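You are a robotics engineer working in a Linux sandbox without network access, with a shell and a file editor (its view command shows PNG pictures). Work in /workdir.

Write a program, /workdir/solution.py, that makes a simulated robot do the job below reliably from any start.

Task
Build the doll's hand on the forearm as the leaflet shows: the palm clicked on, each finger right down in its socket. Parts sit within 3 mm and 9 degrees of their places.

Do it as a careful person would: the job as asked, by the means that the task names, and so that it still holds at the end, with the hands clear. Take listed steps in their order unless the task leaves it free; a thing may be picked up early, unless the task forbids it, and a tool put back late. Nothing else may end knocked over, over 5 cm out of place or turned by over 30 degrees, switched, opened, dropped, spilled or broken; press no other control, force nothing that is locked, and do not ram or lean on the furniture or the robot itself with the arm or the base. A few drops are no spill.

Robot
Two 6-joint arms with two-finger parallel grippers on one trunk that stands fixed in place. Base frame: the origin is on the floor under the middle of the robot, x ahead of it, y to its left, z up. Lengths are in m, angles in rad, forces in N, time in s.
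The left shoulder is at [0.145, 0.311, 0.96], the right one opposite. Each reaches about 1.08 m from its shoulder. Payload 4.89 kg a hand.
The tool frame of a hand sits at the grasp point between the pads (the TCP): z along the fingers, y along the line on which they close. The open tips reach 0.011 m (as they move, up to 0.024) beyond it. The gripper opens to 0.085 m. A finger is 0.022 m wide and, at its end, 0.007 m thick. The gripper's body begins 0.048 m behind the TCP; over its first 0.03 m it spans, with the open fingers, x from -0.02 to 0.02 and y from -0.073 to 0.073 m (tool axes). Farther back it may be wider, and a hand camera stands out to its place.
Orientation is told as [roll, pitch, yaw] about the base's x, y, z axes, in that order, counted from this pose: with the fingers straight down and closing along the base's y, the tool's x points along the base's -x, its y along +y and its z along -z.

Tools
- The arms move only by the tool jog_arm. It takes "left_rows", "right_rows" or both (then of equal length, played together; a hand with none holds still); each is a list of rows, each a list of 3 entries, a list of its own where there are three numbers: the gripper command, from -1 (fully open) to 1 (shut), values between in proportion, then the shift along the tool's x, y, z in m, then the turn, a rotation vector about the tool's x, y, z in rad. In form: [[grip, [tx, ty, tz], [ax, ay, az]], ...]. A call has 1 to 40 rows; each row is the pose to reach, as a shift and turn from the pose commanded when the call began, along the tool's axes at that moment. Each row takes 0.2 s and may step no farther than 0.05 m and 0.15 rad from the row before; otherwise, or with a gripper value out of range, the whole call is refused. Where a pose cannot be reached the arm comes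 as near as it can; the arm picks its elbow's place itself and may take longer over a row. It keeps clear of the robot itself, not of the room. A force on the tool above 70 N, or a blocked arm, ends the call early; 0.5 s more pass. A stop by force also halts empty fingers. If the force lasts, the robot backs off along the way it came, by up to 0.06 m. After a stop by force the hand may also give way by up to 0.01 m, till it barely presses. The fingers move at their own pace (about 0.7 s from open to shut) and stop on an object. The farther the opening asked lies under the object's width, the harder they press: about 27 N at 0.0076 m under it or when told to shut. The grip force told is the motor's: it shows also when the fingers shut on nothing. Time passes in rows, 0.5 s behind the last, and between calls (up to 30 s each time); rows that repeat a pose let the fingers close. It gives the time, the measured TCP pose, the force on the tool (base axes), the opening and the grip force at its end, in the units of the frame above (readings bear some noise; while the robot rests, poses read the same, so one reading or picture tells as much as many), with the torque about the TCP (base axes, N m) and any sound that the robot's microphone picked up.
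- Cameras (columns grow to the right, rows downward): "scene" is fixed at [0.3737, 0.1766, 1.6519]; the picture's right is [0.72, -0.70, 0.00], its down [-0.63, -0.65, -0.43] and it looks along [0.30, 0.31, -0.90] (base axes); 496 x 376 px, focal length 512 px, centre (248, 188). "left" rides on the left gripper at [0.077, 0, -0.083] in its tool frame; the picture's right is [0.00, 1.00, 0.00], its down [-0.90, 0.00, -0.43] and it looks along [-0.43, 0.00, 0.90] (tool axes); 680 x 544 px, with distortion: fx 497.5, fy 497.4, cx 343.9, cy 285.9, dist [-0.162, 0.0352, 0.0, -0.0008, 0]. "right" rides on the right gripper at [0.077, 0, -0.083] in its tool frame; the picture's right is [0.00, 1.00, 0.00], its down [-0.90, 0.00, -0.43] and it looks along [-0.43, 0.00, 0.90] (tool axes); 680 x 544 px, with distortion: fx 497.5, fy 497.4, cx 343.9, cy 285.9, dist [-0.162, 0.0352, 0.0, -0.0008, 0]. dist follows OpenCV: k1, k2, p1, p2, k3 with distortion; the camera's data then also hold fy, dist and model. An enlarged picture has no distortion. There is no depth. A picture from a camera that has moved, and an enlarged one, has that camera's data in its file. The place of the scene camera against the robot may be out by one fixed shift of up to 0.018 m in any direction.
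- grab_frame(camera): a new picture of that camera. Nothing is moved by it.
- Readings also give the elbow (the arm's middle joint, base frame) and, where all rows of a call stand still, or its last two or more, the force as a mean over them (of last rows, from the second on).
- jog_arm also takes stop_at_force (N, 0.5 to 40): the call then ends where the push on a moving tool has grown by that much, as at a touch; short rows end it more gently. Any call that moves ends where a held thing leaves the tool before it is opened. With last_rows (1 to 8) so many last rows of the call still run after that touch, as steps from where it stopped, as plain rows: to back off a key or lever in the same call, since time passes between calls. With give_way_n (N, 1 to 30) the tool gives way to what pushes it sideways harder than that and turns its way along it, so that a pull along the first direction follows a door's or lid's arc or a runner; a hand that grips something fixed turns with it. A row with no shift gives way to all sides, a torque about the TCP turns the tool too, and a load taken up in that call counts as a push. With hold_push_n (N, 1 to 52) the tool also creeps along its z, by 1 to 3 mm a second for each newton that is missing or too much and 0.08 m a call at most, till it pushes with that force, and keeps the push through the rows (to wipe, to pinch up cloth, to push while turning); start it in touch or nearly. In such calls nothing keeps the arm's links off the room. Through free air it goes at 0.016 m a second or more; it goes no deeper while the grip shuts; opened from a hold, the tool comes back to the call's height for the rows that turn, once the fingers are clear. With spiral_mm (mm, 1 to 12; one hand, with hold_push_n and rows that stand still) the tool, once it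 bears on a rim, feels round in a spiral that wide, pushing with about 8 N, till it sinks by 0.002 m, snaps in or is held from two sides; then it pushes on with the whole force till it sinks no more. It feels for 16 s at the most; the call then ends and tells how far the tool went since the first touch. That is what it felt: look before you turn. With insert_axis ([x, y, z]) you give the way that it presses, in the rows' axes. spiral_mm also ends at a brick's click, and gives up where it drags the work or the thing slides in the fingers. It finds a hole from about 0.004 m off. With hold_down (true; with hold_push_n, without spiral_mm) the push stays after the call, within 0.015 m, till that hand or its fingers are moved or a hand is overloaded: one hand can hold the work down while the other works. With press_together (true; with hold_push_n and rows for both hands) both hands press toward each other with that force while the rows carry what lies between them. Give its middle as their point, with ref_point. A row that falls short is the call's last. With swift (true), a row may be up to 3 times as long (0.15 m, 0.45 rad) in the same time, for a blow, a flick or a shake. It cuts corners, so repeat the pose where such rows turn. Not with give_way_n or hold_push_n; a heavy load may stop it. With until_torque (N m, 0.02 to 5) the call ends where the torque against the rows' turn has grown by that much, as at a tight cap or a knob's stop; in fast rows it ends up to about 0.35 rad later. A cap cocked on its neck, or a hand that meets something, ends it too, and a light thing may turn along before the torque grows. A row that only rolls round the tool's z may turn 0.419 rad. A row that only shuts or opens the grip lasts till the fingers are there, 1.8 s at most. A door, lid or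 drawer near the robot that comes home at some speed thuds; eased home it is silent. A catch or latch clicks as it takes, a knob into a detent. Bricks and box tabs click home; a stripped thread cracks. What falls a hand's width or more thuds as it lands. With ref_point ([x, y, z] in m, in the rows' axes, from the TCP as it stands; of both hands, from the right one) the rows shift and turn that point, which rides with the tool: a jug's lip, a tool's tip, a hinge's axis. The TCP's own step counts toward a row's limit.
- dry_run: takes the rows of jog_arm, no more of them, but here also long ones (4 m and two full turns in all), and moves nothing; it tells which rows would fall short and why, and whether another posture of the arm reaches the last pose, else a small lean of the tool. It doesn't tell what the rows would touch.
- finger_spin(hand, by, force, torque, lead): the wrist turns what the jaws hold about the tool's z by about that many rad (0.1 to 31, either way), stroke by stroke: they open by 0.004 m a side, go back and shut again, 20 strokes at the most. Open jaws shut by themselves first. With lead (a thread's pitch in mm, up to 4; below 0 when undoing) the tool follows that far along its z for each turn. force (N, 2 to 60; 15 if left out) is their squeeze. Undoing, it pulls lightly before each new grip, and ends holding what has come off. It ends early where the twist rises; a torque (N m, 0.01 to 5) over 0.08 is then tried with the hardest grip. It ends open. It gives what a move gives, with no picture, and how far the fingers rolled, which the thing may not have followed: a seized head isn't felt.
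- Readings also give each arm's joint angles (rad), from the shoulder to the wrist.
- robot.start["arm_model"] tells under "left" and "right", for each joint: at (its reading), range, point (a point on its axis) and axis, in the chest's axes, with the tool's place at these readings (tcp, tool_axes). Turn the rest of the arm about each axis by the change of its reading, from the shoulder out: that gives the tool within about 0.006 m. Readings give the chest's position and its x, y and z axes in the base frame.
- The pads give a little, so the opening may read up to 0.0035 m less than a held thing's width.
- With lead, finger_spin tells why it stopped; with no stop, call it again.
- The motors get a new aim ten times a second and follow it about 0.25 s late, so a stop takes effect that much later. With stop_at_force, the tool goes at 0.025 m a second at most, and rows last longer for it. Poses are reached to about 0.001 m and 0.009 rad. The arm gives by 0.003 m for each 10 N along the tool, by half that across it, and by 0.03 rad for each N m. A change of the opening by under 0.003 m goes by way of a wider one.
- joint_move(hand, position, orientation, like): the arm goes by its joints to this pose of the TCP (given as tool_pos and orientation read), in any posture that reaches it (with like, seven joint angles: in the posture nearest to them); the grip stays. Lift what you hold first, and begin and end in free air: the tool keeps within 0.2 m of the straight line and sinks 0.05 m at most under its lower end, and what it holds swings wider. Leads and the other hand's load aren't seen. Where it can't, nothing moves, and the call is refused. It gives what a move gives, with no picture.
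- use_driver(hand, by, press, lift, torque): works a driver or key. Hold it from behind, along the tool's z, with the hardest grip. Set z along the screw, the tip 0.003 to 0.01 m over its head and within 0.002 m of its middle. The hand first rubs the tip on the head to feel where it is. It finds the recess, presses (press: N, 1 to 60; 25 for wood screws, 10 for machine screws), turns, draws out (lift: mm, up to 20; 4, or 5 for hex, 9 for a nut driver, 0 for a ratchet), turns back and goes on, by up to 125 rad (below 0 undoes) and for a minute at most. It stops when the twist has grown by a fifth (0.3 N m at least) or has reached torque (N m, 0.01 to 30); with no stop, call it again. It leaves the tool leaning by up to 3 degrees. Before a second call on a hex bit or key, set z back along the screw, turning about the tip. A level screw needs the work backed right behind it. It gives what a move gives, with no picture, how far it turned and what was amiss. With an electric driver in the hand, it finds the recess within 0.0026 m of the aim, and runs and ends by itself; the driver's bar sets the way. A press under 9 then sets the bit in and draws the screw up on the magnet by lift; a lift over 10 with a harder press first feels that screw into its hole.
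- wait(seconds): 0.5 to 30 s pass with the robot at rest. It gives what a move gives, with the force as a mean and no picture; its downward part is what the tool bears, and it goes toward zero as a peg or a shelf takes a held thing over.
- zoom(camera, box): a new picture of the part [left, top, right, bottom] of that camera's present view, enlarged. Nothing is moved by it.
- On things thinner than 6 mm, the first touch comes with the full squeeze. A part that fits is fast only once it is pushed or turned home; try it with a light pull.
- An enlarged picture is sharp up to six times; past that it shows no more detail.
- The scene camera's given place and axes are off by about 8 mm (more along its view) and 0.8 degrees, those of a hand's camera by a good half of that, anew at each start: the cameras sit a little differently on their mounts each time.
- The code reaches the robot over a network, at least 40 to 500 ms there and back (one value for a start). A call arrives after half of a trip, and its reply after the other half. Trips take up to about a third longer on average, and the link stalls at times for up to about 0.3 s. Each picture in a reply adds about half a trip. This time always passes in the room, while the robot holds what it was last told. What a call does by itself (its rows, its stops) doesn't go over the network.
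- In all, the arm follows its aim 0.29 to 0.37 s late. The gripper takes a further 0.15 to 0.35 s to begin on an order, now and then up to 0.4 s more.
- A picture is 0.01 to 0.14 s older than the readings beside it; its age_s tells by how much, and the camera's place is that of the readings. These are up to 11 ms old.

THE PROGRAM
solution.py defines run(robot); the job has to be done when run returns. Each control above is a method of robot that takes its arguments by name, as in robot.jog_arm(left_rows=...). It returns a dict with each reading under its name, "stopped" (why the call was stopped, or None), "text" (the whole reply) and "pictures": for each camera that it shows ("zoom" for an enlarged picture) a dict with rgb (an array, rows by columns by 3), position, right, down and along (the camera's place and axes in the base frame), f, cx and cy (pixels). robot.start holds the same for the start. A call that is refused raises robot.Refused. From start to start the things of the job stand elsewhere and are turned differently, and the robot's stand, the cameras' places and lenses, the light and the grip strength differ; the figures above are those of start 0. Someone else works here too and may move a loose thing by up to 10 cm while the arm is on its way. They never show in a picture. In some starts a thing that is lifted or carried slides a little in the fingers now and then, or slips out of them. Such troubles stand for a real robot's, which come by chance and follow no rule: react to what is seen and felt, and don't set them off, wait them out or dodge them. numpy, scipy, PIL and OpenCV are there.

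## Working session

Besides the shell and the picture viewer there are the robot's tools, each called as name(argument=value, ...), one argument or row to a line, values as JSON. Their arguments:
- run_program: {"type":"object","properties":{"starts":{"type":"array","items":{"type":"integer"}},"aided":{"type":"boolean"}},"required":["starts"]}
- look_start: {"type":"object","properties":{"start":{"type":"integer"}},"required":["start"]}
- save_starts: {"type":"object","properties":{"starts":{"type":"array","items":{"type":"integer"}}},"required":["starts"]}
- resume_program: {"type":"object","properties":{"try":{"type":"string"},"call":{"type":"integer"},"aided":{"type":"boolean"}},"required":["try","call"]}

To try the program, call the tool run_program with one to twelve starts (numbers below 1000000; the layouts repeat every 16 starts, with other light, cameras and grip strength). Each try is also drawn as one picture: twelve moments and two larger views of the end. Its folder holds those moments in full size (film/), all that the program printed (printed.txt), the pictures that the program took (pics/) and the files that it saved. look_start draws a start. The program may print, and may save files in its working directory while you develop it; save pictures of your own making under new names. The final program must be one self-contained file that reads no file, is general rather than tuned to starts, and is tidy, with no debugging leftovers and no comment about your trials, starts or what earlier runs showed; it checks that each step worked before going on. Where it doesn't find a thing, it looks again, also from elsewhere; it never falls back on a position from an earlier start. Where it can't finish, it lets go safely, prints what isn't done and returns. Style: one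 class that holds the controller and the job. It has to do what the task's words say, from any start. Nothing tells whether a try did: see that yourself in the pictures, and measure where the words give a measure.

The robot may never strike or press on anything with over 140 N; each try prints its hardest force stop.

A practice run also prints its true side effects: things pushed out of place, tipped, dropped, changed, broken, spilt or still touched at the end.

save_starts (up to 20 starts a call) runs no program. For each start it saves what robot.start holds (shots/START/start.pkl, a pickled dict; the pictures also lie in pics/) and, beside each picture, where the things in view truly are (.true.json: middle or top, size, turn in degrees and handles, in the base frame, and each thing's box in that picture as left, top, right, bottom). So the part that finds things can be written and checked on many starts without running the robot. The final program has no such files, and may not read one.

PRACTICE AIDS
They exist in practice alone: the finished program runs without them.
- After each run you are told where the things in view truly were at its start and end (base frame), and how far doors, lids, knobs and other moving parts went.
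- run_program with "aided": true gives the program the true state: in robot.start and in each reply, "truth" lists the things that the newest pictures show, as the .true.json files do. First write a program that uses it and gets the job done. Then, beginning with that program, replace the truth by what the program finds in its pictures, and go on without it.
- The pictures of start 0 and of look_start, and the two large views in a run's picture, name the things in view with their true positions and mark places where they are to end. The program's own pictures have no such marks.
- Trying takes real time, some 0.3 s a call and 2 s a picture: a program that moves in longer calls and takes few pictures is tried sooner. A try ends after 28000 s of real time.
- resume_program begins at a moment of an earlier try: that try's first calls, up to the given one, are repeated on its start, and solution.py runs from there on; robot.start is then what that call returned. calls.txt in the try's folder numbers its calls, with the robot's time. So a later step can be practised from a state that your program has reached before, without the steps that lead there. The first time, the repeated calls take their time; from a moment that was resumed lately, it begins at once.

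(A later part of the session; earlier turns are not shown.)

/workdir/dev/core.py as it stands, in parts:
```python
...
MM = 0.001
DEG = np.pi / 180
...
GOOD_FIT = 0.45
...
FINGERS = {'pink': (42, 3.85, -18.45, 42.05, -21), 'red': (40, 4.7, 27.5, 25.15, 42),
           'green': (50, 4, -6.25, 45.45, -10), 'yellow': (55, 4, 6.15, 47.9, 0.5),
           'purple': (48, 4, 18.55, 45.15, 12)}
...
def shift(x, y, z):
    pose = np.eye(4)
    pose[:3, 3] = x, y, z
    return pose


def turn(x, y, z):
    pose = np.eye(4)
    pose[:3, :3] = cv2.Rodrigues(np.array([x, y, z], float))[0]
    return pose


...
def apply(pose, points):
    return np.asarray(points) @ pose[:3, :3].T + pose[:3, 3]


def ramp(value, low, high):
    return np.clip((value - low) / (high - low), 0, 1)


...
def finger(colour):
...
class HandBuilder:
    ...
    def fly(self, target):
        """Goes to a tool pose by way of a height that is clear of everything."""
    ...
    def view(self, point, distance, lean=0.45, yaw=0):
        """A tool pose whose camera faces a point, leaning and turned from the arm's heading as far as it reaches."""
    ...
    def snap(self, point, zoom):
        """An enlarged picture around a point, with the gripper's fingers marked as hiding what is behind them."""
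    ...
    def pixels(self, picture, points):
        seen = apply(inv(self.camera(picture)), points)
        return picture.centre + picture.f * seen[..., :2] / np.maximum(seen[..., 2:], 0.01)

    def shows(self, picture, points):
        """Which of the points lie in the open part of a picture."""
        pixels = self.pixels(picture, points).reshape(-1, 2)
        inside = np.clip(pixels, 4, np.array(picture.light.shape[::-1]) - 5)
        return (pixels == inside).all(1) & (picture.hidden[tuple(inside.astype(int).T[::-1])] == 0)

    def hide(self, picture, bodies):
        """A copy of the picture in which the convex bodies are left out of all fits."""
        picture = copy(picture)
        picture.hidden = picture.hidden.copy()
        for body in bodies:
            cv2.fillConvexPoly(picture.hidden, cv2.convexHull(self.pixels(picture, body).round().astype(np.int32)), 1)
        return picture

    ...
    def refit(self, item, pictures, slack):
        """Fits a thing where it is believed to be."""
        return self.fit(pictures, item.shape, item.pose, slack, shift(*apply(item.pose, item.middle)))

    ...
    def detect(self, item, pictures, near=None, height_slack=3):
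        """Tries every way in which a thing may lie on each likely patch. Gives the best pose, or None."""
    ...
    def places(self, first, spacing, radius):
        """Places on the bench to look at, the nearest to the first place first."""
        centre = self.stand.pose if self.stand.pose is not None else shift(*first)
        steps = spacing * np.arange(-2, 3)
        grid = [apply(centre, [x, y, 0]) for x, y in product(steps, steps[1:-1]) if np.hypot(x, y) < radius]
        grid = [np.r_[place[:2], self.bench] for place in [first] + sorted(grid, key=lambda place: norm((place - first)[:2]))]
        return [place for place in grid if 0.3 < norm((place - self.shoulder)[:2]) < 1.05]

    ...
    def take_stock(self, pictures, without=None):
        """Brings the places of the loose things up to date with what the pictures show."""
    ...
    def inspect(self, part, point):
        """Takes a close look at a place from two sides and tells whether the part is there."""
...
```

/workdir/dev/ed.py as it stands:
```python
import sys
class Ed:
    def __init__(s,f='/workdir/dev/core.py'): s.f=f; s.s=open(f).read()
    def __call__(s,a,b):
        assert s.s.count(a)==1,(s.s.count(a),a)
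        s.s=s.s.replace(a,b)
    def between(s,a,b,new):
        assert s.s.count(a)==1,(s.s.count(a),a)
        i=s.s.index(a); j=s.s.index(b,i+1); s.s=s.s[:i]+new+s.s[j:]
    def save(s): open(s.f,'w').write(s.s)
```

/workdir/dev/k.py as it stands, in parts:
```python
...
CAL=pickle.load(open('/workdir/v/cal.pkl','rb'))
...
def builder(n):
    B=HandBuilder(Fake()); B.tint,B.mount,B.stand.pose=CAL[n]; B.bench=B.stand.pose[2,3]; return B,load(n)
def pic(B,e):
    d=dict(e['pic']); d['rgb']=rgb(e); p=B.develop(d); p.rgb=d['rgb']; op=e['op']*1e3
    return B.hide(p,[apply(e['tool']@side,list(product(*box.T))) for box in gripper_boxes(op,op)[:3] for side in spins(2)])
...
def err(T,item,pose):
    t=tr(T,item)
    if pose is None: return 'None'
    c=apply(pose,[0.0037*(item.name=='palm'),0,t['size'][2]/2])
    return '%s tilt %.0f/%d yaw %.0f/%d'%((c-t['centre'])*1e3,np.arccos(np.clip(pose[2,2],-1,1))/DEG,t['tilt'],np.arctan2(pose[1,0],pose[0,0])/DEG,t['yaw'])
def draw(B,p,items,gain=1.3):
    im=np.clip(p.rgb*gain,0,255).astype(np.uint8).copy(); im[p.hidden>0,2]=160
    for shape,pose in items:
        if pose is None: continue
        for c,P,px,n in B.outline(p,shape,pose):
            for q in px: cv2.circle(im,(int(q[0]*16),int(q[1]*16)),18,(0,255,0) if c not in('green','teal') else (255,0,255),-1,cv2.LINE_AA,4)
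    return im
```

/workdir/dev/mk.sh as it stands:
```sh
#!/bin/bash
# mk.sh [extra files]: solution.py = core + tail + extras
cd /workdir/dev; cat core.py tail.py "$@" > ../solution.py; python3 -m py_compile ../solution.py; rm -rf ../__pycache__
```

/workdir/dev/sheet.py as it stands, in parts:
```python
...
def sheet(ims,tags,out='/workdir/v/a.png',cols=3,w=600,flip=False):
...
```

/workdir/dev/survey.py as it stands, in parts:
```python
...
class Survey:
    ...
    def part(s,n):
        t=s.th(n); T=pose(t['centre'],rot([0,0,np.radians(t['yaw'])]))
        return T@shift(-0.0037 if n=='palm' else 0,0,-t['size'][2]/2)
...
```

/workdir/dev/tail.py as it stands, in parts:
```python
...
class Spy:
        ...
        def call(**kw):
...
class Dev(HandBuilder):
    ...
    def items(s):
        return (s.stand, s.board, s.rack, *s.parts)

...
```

```bash
cd /workdir/dev; cat > k2.py <<'EOF'
from k import *
for n in ['011','012_start16','012_start22','012_start23','012_start27','012_start37','013_start21']:
    if n not in CAL: continue
    B,L=builder(n); e=L[3]; p=pic(B,e); T=e['T']; print(n,np.array(B.tint))
    for name,it,z in(('parts board',B.board,8),('finger rack',B.rack,20)):
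        t=next(v for k,v in T.items() if name in k); P=shift(*t['centre'][:2],0.73)@turn(0,0,t['yaw']*DEG)
        for lab,pts in (('top',[(x,y,z) for x in range(-35,36,5) for y in range(-60,61,5)]),('out',[(x,y,0) for x in (-60,60) for y in range(-60,61,5)])):
            W=apply(P,MM*np.array(pts)); W=W[B.shows(p,W)]; px=B.pixels(p,W).astype(int)
            u,v,l=[a[px[:,1],px[:,0]] for a in (p.u-B.tint[0],p.v-B.tint[1],p.light)]
            if len(u): print('   ',name,lab,'u',np.percentile(u,[25,50,75]),'v',np.percentile(v,[25,50,75]),'l',np.percentile(l,[25,50,75]))
EOF
python3 k2.py; python3 sheet.py 012_start16,012_start22,012_start27 "over" 3 600
```

```text
011 [ 0.06 -0.05]
    parts board top u [0.21 0.23 0.24] v [0.32 0.35 0.37] l [4.32 4.42 4.49]
    parts board out u [0.15 0.17 0.18] v [0.22 0.24 0.26] l [4.68 4.72 4.77]
    finger rack top u [0.17 0.18 0.19] v [0.27 0.28 0.3 ] l [4.6  4.67 4.75]
    finger rack out u [-0.02  0.13  0.15] v [-0.02  0.2   0.22] l [4.36 4.77 4.85]
012_start16 [0.08 0.08]
    parts board top u [0.21 0.23 0.24] v [0.3  0.32 0.34] l [4.01 4.1  4.18]
    parts board out u [0.16 0.18 0.18] v [0.19 0.22 0.24] l [4.33 4.38 4.45]
    finger rack top u [0.16 0.16 0.18] v [0.23 0.24 0.26] l [4.69 4.74 4.8 ]
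    finger rack out u [0.09 0.11 0.13] v [0.12 0.17 0.19] l [4.56 4.81 4.89]
012_start22 [0.07 0.04]
    parts board top u [0.2  0.22 0.23] v [0.32 0.33 0.35] l [4.32 4.39 4.47]
    parts board out u [0.14 0.16 0.17] v [0.2  0.22 0.25] l [4.5  4.63 4.69]
    finger rack top u [0.16 0.17 0.19] v [0.26 0.27 0.28] l [4.64 4.7  4.77]
    finger rack out u [0.12 0.13 0.14] v [0.18 0.2  0.21] l [4.78 4.82 4.86]
012_start23 [ 0.06 -0.02]
    parts board top u [0.22 0.23 0.24] v [0.33 0.34 0.36] l [4.48 4.54 4.64]
    parts board out u [-0.02  0.16  0.17] v [-0.03  0.21  0.24] l [4.2  4.75 4.81]
    finger rack top u [0.16 0.18 0.2 ] v [0.27 0.29 0.3 ] l [4.74 4.8  4.88]
    finger rack out u [0.12 0.13 0.14] v [0.19 0.21 0.23] l [4.96 5.   5.03]
012_start27 [ 0.01 -0.01]
    parts board top u [0.21 0.22 0.23] v [0.33 0.34 0.36] l [4.41 4.46 4.57]
    parts board out u [0.15 0.15 0.16] v [0.21 0.23 0.24] l [4.57 4.67 4.73]
    finger rack top u [0.17 0.18 0.2 ] v [0.28 0.29 0.3 ] l [4.56 4.64 4.72]
    finger rack out u [0.12 0.14 0.15] v [0.19 0.21 0.22] l [4.74 4.8  4.84]
012_start37 [0.03 0.04]
    parts board top u [0.2  0.22 0.23] v [0.32 0.33 0.35] l [4.34 4.41 4.49]
    parts board out u [0.15 0.17 0.17] v [0.21 0.23 0.24] l [4.6  4.66 4.72]
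    finger rack top u [0.15 0.16 0.18] v [0.25 0.26 0.27] l [4.75 4.81 4.88]
    finger rack out u [0.11 0.12 0.13] v [0.17 0.2  0.21] l [4.85 4.9  4.97]
```

View /workdir/v/a.png

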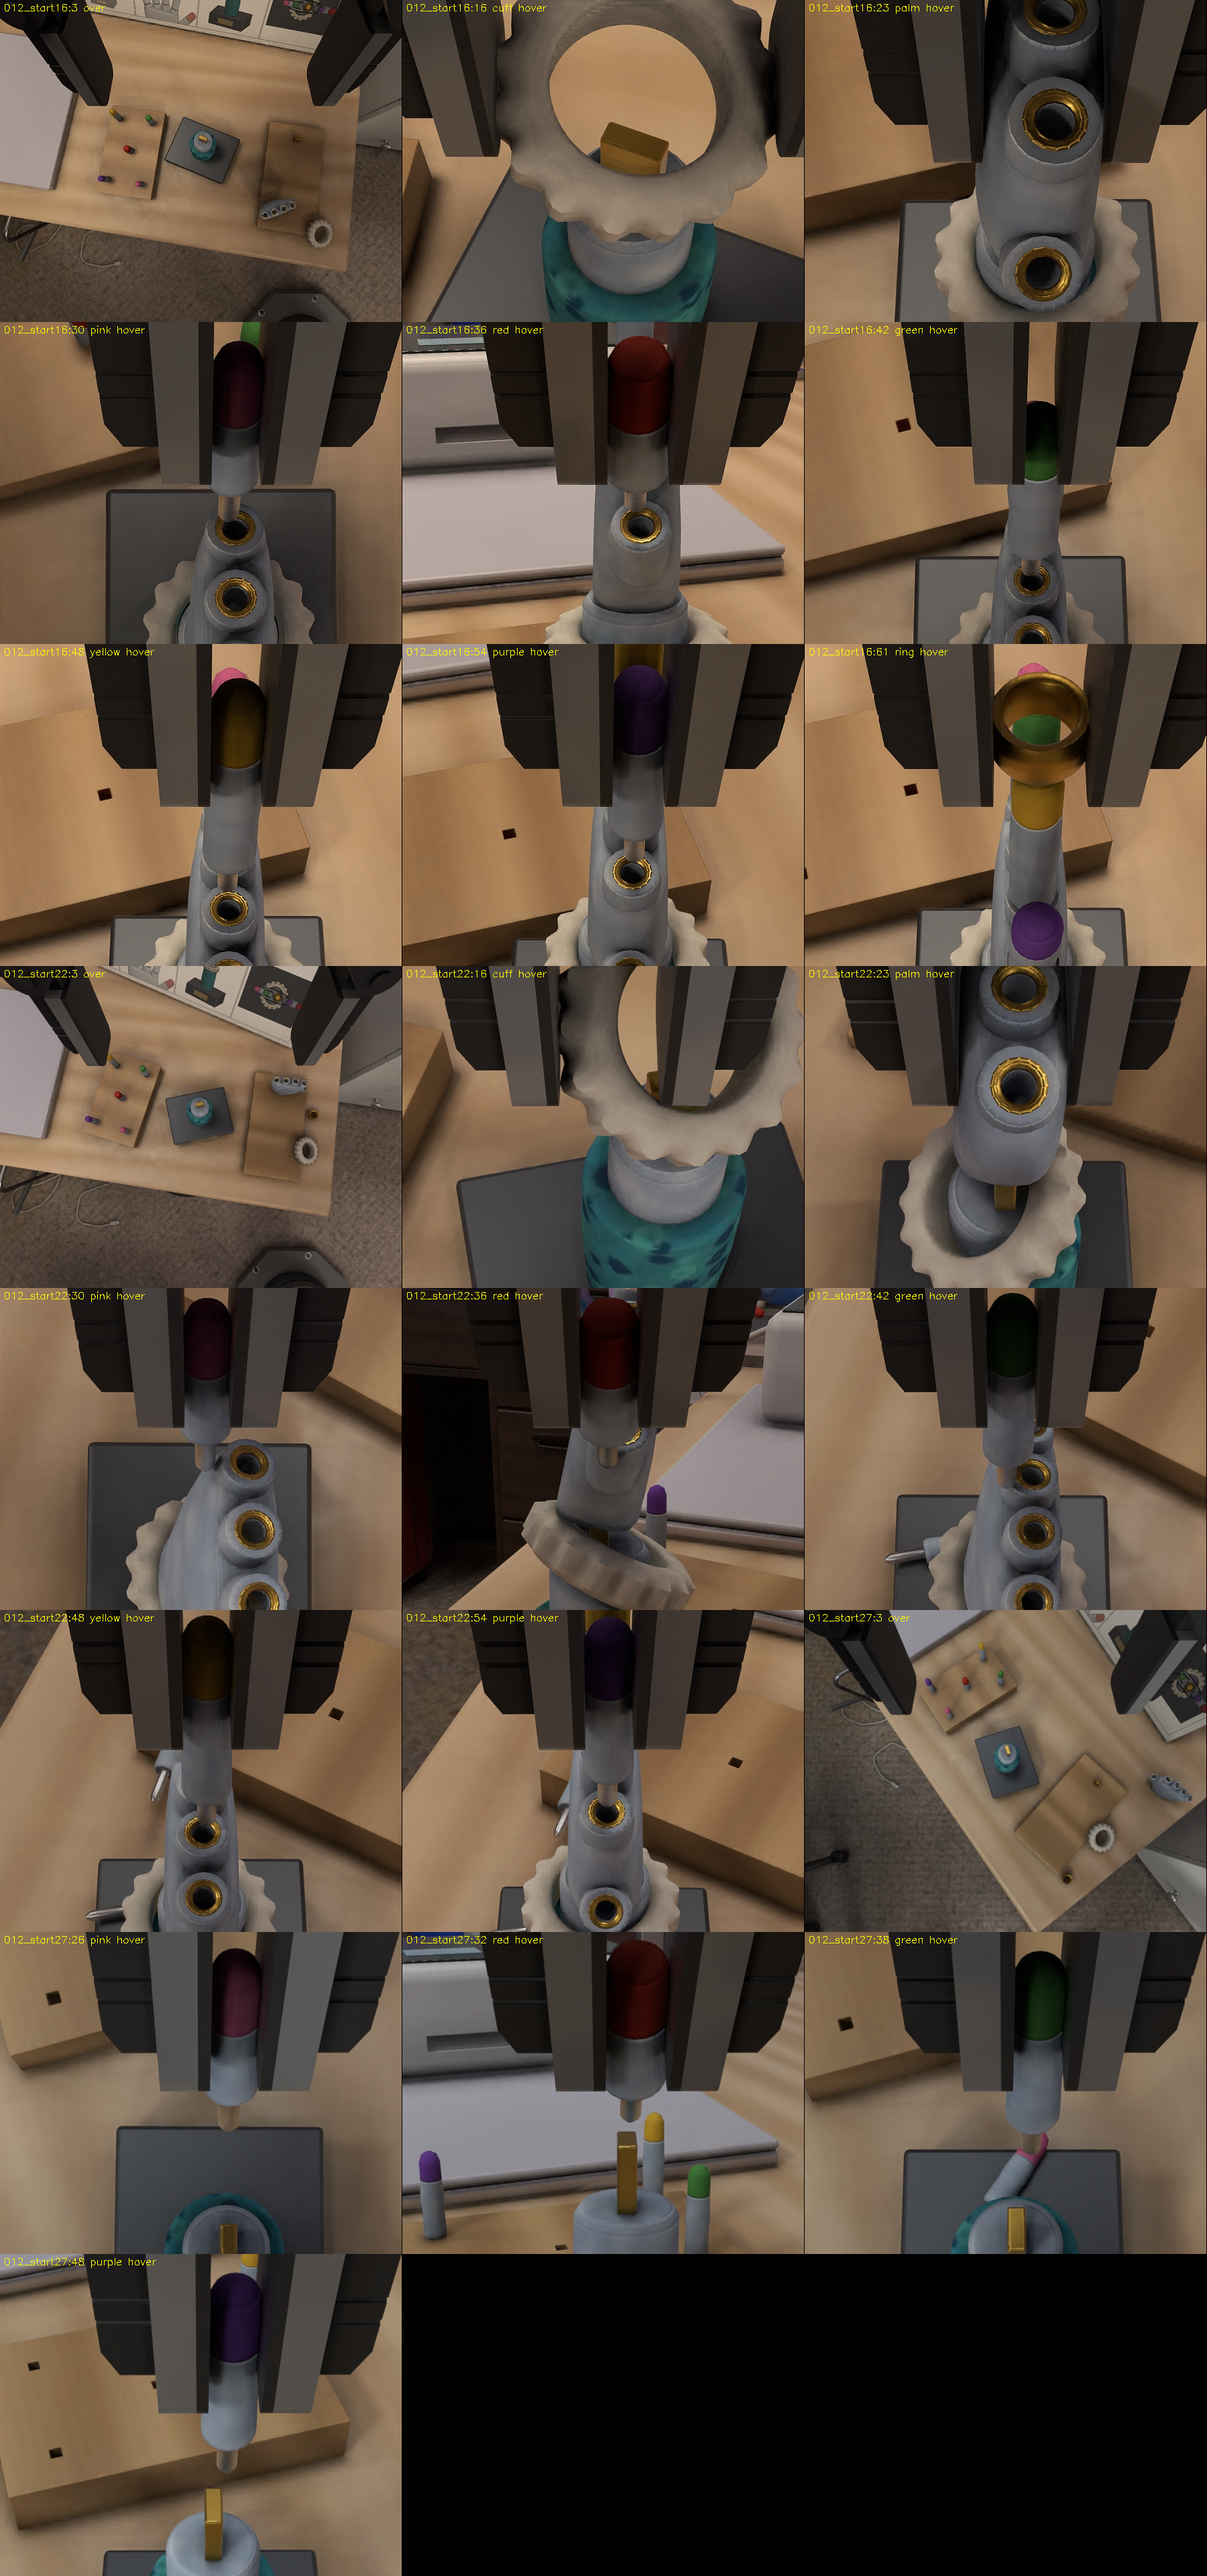

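```bash
cd /workdir/dev; cat > e1.py <<'EOF'
from ed import Ed
e=Ed()
e("""    points = []
    for solid in""","""    points = [np.zeros((1, 3))]
    for solid in""")
e('''"""Points spread over the surface of a shape."""''','''"""The origin of a shape and points spread over its surface."""''')
e("apply(self.held.pose, np.vstack([self.held.part.skin, np.zeros(3)]))","apply(self.held.pose, self.held.part.skin)")
e("ramp(u + v, 0.38, 0.56)","ramp(u + v, 0.3, 0.58)")
e("""        self.parts = [self.cuff, self.palm, *map(finger, FINGERS), self.ring]
""","""        self.fingers = [finger(colour) for colour in FINGERS]
        self.parts = [self.cuff, self.palm, *self.fingers, self.ring]
""")
e("pose=None, done=False, **more","pose=None, done=False, false_leads=[], **more")
e("""            if near is not None and norm(anchor - near) > 0.06:
                continue
""","""            if any(norm((anchor - lead)[:2]) < 0.025 for lead in item.false_leads) if near is None else norm(anchor - near) > 0.06:
                continue
""")
e.between("    def take_stock(","    def inspect(",'''    def take_stock(self, pictures, without=None):
        """Brings the places of the loose things up to date, the plainest first so that none is taken for another."""
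        known = [item for item in (self.stand, without) if item and item.pose is not None]
        for item in (*self.fingers, self.board, self.rack, self.cuff, self.palm, self.ring):
            slab = item.colour == 'board'
            if not item.done and item is not without:
                bodies = [apply(other.pose, p.points) for other in known for p in other.shape if slab or p.colour != 'board']
                views = [self.hide(picture, bodies) for picture in pictures]
                if item.pose is not None and np.mean([self.shows(p, apply(item.pose, item.skin)) for p in views]) > 0.6:
                    slack = (5, 5, 0.1, 0.1, 0.1, 3) if slab else (5, 5, len(views) ** 2, 2, 2, 5)
                    quality, pose = self.refit(item, views, slack)
                    item.pose = pose if quality > 0.8 * GOOD_FIT else None
                if item.pose is None:
                    item.pose = self.detect(item, views)
            if item.pose is not None:
                known.append(item)

''')
e("""        self.take_stock(pictures, without=part)
        part.pose = self.detect(part, pictures, near=point)
        return""","""        part.pose = self.detect(part, pictures, near=point)
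        self.take_stock(pictures, without=part)
        if part.pose is None:
            part.false_leads.append(point)
        else:
            self.last_seen[part.name] = apply(part.pose, part.middle)
        return""")
e.between("        for yaw, place in product((0, -1.3, 1.3)","        raise LookupError(f'the {part.name} is nowhere",'''        for yaw in (0, -1.3, 1.3):
            part.false_leads = []
            for place in self.places(first, 0.17, 0.4):
                self.fly(self.view(place, 0.38, 0.35, yaw))
                picture = self.snap(place, 1.4)
                self.take_stock([picture])
                while part.pose is not None:
                    if self.inspect(part, apply(part.pose, part.middle)):
                        return
                    self.take_stock([picture])
''')
e.save()
EOF
python3 e1.py; cat > k1.py <<'EOF'
from k import *
out=[]
for n in ['011','012_start16','012_start22','012_start23','012_start27','012_start37']:
    B,L=builder(n); p=pic(B,L[3]); t0=time.time(); B.take_stock([p]); print(n,'%.1fs'%(time.time()-t0))
    for it in (B.board,B.rack,*B.parts):
        if it in B.fingers[1:] and it.pose is not None: continue
        print('  ',it.name,err(L[3]['T'],it,it.pose),'%.2f'%B.refit(it,[p],[.01]*6)[0] if it.pose is not None else '')
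    out.append(draw(B,p,[(it.shape,it.pose) for it in (B.board,B.rack,*B.parts)]))
sheet(out,['']*6,cols=3,w=640,flip=True)
EOF
python3 k1.py
```

```text
011 3.7s
   board [-2.98  0.42  0.27] tilt 0/0 yaw -99/-99 0.74
   rack [-0.72 -1.61  0.28] tilt 0/0 yaw 81/-99 0.71
   cuff [-0.41 -0.89 -1.52] tilt 1/0 yaw -4/-99 0.86
   palm [ 4.18 -5.43 -9.32] tilt 94/0 yaw 50/3 0.58
   pink finger [-0.29 -0.08 -2.09] tilt 0/0 yaw 7/-99 0.92
   yellow finger None 
   ring [-2.08  1.11  0.69] tilt 71/0 yaw 171/66 0.87
012_start16 3.6s
   board [-0.38  1.71  0.63] tilt 0/0 yaw -98/-99 0.70
   rack [-1.6  -0.21  0.64] tilt 0/0 yaw 83/-98 0.71
   cuff [2.85 2.36 7.37] tilt 18/18 yaw -123/-9 0.79
   palm None 
   pink finger [-1.28  0.69 -1.38] tilt 1/0 yaw -5/-98 0.93
   ring None 
012_start22 5.6s
   board None 
   rack [ 0.42 -0.44  0.32] tilt 0/0 yaw 73/-107 0.69
   cuff [-0.37  2.06  5.43] tilt 24/24 yaw -156/114 0.86
   palm None 
   pink finger [ 0.44 -0.14 -1.62] tilt 1/0 yaw 0/-107 0.92
   ring [-1.98  4.67  8.57] tilt 64/0 yaw 46/120 0.91
012_start23 3.1s
   board None 
   rack [-0.5  -1.08  0.39] tilt 0/0 yaw 83/-97 0.79
   cuff None 
   palm [-48.65 380.96 -17.44] tilt 91/0 yaw 66/-99 0.64
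   pink finger [ 0.14  0.27 -2.34] tilt 1/0 yaw 2/-97 0.94
   yellow finger None 
   ring [0.48 0.25 4.68] tilt 53/41 yaw -98/14 0.92
012_start27 3.6s
   board [-1.03  1.44  0.43] tilt 0/0 yaw -133/-133 0.71
   rack [-0.24  0.25  0.5 ] tilt 0/0 yaw 34/-146 0.67
   cuff [1.   2.88 7.37] tilt 18/16 yaw -130/-175 0.86
   palm [-6.08 -6.59 -8.26] tilt 113/0 yaw -109/49 0.47
   pink finger [ 0.42  0.31 -1.42] tilt 0/0 yaw -16/-146 0.87
   ring [2.84 1.9  8.71] tilt 68/0 yaw 138/-22 0.81
012_start37 3.4s
   board [-2.12  1.34  0.38] tilt 0/0 yaw -87/-86 0.76
   rack [-0.2   0.1   0.39] tilt 0/0 yaw 81/-99 0.66
   cuff [-0.27  0.55 -1.08] tilt 1/0 yaw -13/162 0.89
   palm None 
   pink finger [-0.07  1.02 -1.66] tilt 1/0 yaw -13/-99 0.91
   ring [-3.25  5.97  8.59] tilt 61/0 yaw -169/-165 0.87
```

```bash
cd /workdir/dev; python3 - <<'EOF'
from ed import Ed
e=Ed('/workdir/dev/tail.py')
e("""        def call(**kw):
""","""        def call(**kw):
            if s.n >= MAXCALLS:
                raise RuntimeError('call budget')
""")
e("HOOKS = {}\n","HOOKS = {}\nMAXCALLS = 900\n")
e.save()
EOF
echo "MAXCALLS = 130" > x_short.py; ./mk.sh x_short.py
```

```text
(no output)
```

run_program(
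  starts=[0,1,11],
  aided=true,
)

```text
start 0: the program ran to its end; ended at 310 s after 130 calls; force stops 0; side effects: none; picture: runs/014_start0/film.png
truly, at the start (base frame, m): forearm stand middle [0.681, 0.385, 0.783], turned -113.0 degrees; lace cuff middle [0.563, 0.218, 0.74], turned -9.0 degrees; purple-tipped finger middle [0.638, 0.519, 0.761], turned -98.0 degrees; pink-tipped finger middle [0.632, 0.471, 0.758], turned -98.0 degrees; red-tipped thumb middle [0.68, 0.489, 0.757], turned -98.0 degrees; yellow-tipped finger middle [0.728, 0.506, 0.764], turned -98.0 degrees; green-tipped finger middle [0.721, 0.458, 0.762], turned -98.0 degrees; gold ring middle [0.79, 0.181, 0.734], turned 141.0 degrees; doll palm middle [0.6, 0.283, 0.762], turned -69.0 degrees; finger rack middle [0.68, 0.489, 0.74], turned -98.0 degrees; small parts board middle [0.643, 0.252, 0.74], turned -99.0 degrees
truly, at the end (base frame, m): forearm stand middle [0.681, 0.385, 0.783], turned -113.0 degrees; lace cuff middle [0.68, 0.384, 0.809], turned -55.0 degrees; purple-tipped finger middle [0.638, 0.519, 0.761], turned -98.0 degrees; pink-tipped finger middle [0.632, 0.471, 0.758], turned -98.0 degrees; red-tipped thumb middle [0.68, 0.489, 0.757], turned -98.0 degrees; yellow-tipped finger middle [0.728, 0.506, 0.764], turned -98.0 degrees; green-tipped finger middle [0.721, 0.458, 0.762], turned -98.0 degrees; gold ring middle [0.79, 0.181, 0.734], turned 141.0 degrees; doll palm middle [0.63, 0.335, 0.752], turned -26.0 degrees; finger rack middle [0.68, 0.489, 0.74], turned -98.0 degrees; closed laptop middle [0.762, 0.746, 0.738], turned -9.0 degrees; photo printer middle [0.791, 0.84, 0.783], turned -9.0 degrees; hand leaflet middle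 [0.974, 0.375, 0.863], turned -102.0 degrees; small parts board middle [0.643, 0.252, 0.74], turned -99.0 degrees
#69 setback: the palm slipped out
 File "solution.py", line 1133, in run
    B.run()
    ~~~~~^^
  File "solution.py", line 984, in run
    self.build_hand()
    ~~~~~~~~~~~~~~~^^
  File "solution.py", line 977, in build_hand
    if not self.attempt(self.build, part):
           ~~~~~~~~~~~~^^^^^^^^^^^^^^^^^^
  File "solution.py", line 1083, in attempt
    step(*a)
    ~~~~^^^^
  File "solution.py", line 1079, in build
    super().build(part)
    ~~~~~~~~~~~~~^^^^^^
  File "solution.py", line 926, in build
    self.locate(part)
    ~~~~~~~~~~~^^^^^^
  File "solution.py", line 728, in locate
    picture = self.snap(place, 1.4)
  File "solution.py", line 340, in snap
    picture = self.develop(self.robot.zoom(camera='left', box=box)['pictures']['zoom'])
                           ~~~~~~~~~~~~~~~^^^^^^^^^^^^^^^^^^^^^^^^
  File "solution.py", line 1022, in call
    raise RuntimeError('call budget')
RuntimeError: call budget

calls 130 pictures 49 t 310 cpu 75

start 1: the program ran to its end; ended at 317 s after 130 calls; force stops 0; side effects: none; picture: runs/014_start1/film.png
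truly, at the start (base frame, m): forearm stand middle [0.621, 0.335, 0.783], turned -123.0 degrees; lace cuff middle [0.611, 0.238, 0.743], turned -104.0 degrees; purple-tipped finger middle [0.605, 0.487, 0.761], turned -99.0 degrees; pink-tipped finger middle [0.598, 0.439, 0.758], turned -99.0 degrees; red-tipped thumb middle [0.646, 0.456, 0.757], turned -99.0 degrees; yellow-tipped finger middle [0.694, 0.473, 0.764], turned -99.0 degrees; green-tipped finger middle [0.687, 0.425, 0.762], turned -99.0 degrees; gold ring middle [0.538, 0.167, 0.734], turned -43.0 degrees; doll palm middle [0.664, 0.17, 0.754], turned 159.0 degrees; finger rack middle [0.646, 0.456, 0.74], turned -99.0 degrees; small parts board middle [0.614, 0.237, 0.74], turned -104.0 degrees
truly, at the end (base frame, m): forearm stand middle [0.621, 0.338, 0.783], turned -122.0 degrees; lace cuff middle [0.621, 0.337, 0.809], turned -93.0 degrees; purple-tipped finger middle [0.605, 0.487, 0.761], turned -99.0 degrees; pink-tipped finger middle [0.632, 0.356, 0.872], turned -65.0 degrees; red-tipped thumb middle [0.646, 0.456, 0.757], turned -99.0 degrees; yellow-tipped finger middle [0.694, 0.473, 0.764], turned -99.0 degrees; green-tipped finger middle [0.687, 0.425, 0.762], turned -99.0 degrees; gold ring middle [0.538, 0.167, 0.734], turned -43.0 degrees; doll palm middle [0.619, 0.334, 0.846], turned -121.0 degrees; finger rack middle [0.646, 0.456, 0.74], turned -99.0 degrees; small parts board middle [0.614, 0.237, 0.74], turned -104.0 degrees; closed laptop middle [0.726, 0.711, 0.738], turned -9.0 degrees; hand leaflet middle [0.95, 0.364, 0.863], turned -105.0 degrees; photo printer middle [0.756, 0.805, 0.783], turned -9.0 degrees
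.attempt(self.build, part):
           ~~~~~~~~~~~~^^^^^^^^^^^^^^^^^^
  File "solution.py", line 1083, in attempt
    step(*a)
    ~~~~^^^^
  File "solution.py", line 1079, in build
    super().build(part)
    ~~~~~~~~~~~~~^^^^^^
  File "solution.py", line 938, in build
    self.grasp(part, grip, start)
    ~~~~~~~~~~^^^^^^^^^^^^^^^^^^^
  File "solution.py", line 1099, in method
    r = getattr(HandBuilder, name)(s, *a, **k)
  File "solution.py", line 821, in grasp
    self.set_opening(0, 4)
    ~~~~~~~~~~~~~~~~^^^^^^
  File "solution.py", line 299, in set_opening
    self.jog([self.aim] * rows)
    ~~~~~~~~^^^^^^^^^^^^^^^^^^^
  File "solution.py", line 216, in jog
    reply = self.robot.jog_arm(left_rows=[[self.grip, s[:3, 3].tolist(), rotvec(s).tolist()] for s in steps], **options)
  File "solution.py", line 1022, in call
    raise RuntimeError('call budget')
RuntimeError: call budget

calls 130 pictures 32 t 316 cpu 38

start 11: the program ran to its end; ended at 264 s after 130 calls; force stops 0; side effects: hd thumb is still touched; picture: runs/014_start11/film.png
truly, at the start (base frame, m): forearm stand middle [0.825, 0.206, 0.783], turned -162.0 degrees; lace cuff middle [0.717, 0.071, 0.74], turned -175.0 degrees; purple-tipped finger middle [0.934, 0.316, 0.761], turned -146.0 degrees; pink-tipped finger middle [0.894, 0.289, 0.758], turned -146.0 degrees; red-tipped thumb middle [0.939, 0.265, 0.757], turned -146.0 degrees; yellow-tipped finger middle [0.984, 0.242, 0.764], turned -146.0 degrees; gold ring middle [0.66, 0.122, 0.734], turned -22.0 degrees; doll palm middle [0.787, -0.021, 0.754], turned 49.0 degrees; small parts board middle [0.753, 0.112, 0.74], turned -133.0 degrees; finger rack middle [0.939, 0.265, 0.74], turned -146.0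 degrees
truly, at the end (base frame, m): forearm stand middle [0.825, 0.206, 0.783], turned -162.0 degrees; lace cuff middle [0.824, 0.206, 0.809], turned 155.0 degrees; purple-tipped finger middle [0.935, 0.316, 0.761], turned -146.0 degrees; pink-tipped finger middle [0.846, 0.213, 0.872], turned -159.0 degrees; red-tipped thumb middle [0.939, 0.266, 0.938], turned -145.0 degrees; yellow-tipped finger middle [0.984, 0.242, 0.764], turned -146.0 degrees; doll palm middle [0.821, 0.205, 0.846], turned -163.0 degrees; finger rack middle [0.94, 0.266, 0.74], turned -146.0 degrees; small parts board middle [0.753, 0.112, 0.74], turned -133.0 degrees; closed laptop middle [1.167, 0.389, 0.738], turned -54.0 degrees; hand leaflet middle [1.087, -0.022, 0.863], turned -151.0 degrees; photo printer middle [1.254, 0.434, 0.783], turned -54.0 degrees
 @ goal)
    ~~~~~~~~~~~^^^^^^^^^^^^^^^^^^^^^^^^^^^^^
  File "solution.py", line 881, in insert
    self.look_over_stand(goal)
    ~~~~~~~~~~~~~~~~~~~~^^^^^^
  File "solution.py", line 856, in look_over_stand
    self.fly(self.view(top + apply(turn(0, 0, heading + roll), [0.05, 0, 0]), 0.2, 0.42, roll))
    ~~~~~~~~^^^^^^^^^^^^^^^^^^^^^^^^^^^^^^^^^^^^^^^^^^^^^^^^^^^^^^^^^^^^^^^^^^^^^^^^^^^^^^^^^^^
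  File "solution.py", line 295, in fly
    self.move(target, rest=2)
    ~~~~~~~~~^^^^^^^^^^^^^^^^
  File "solution.py", line 265, in move
    stopped = self.jog([*self.between(self.aim, target, shares)] + [target] * rest, **options)
  File "solution.py", line 216, in jog
    reply = self.robot.jog_arm(left_rows=[[self.grip, s[:3, 3].tolist(), rotvec(s).tolist()] for s in steps], **options)
  File "solution.py", line 1022, in call
    raise RuntimeError('call budget')
RuntimeError: call budget

calls 130 pictures 32 t 264 cpu 31
```

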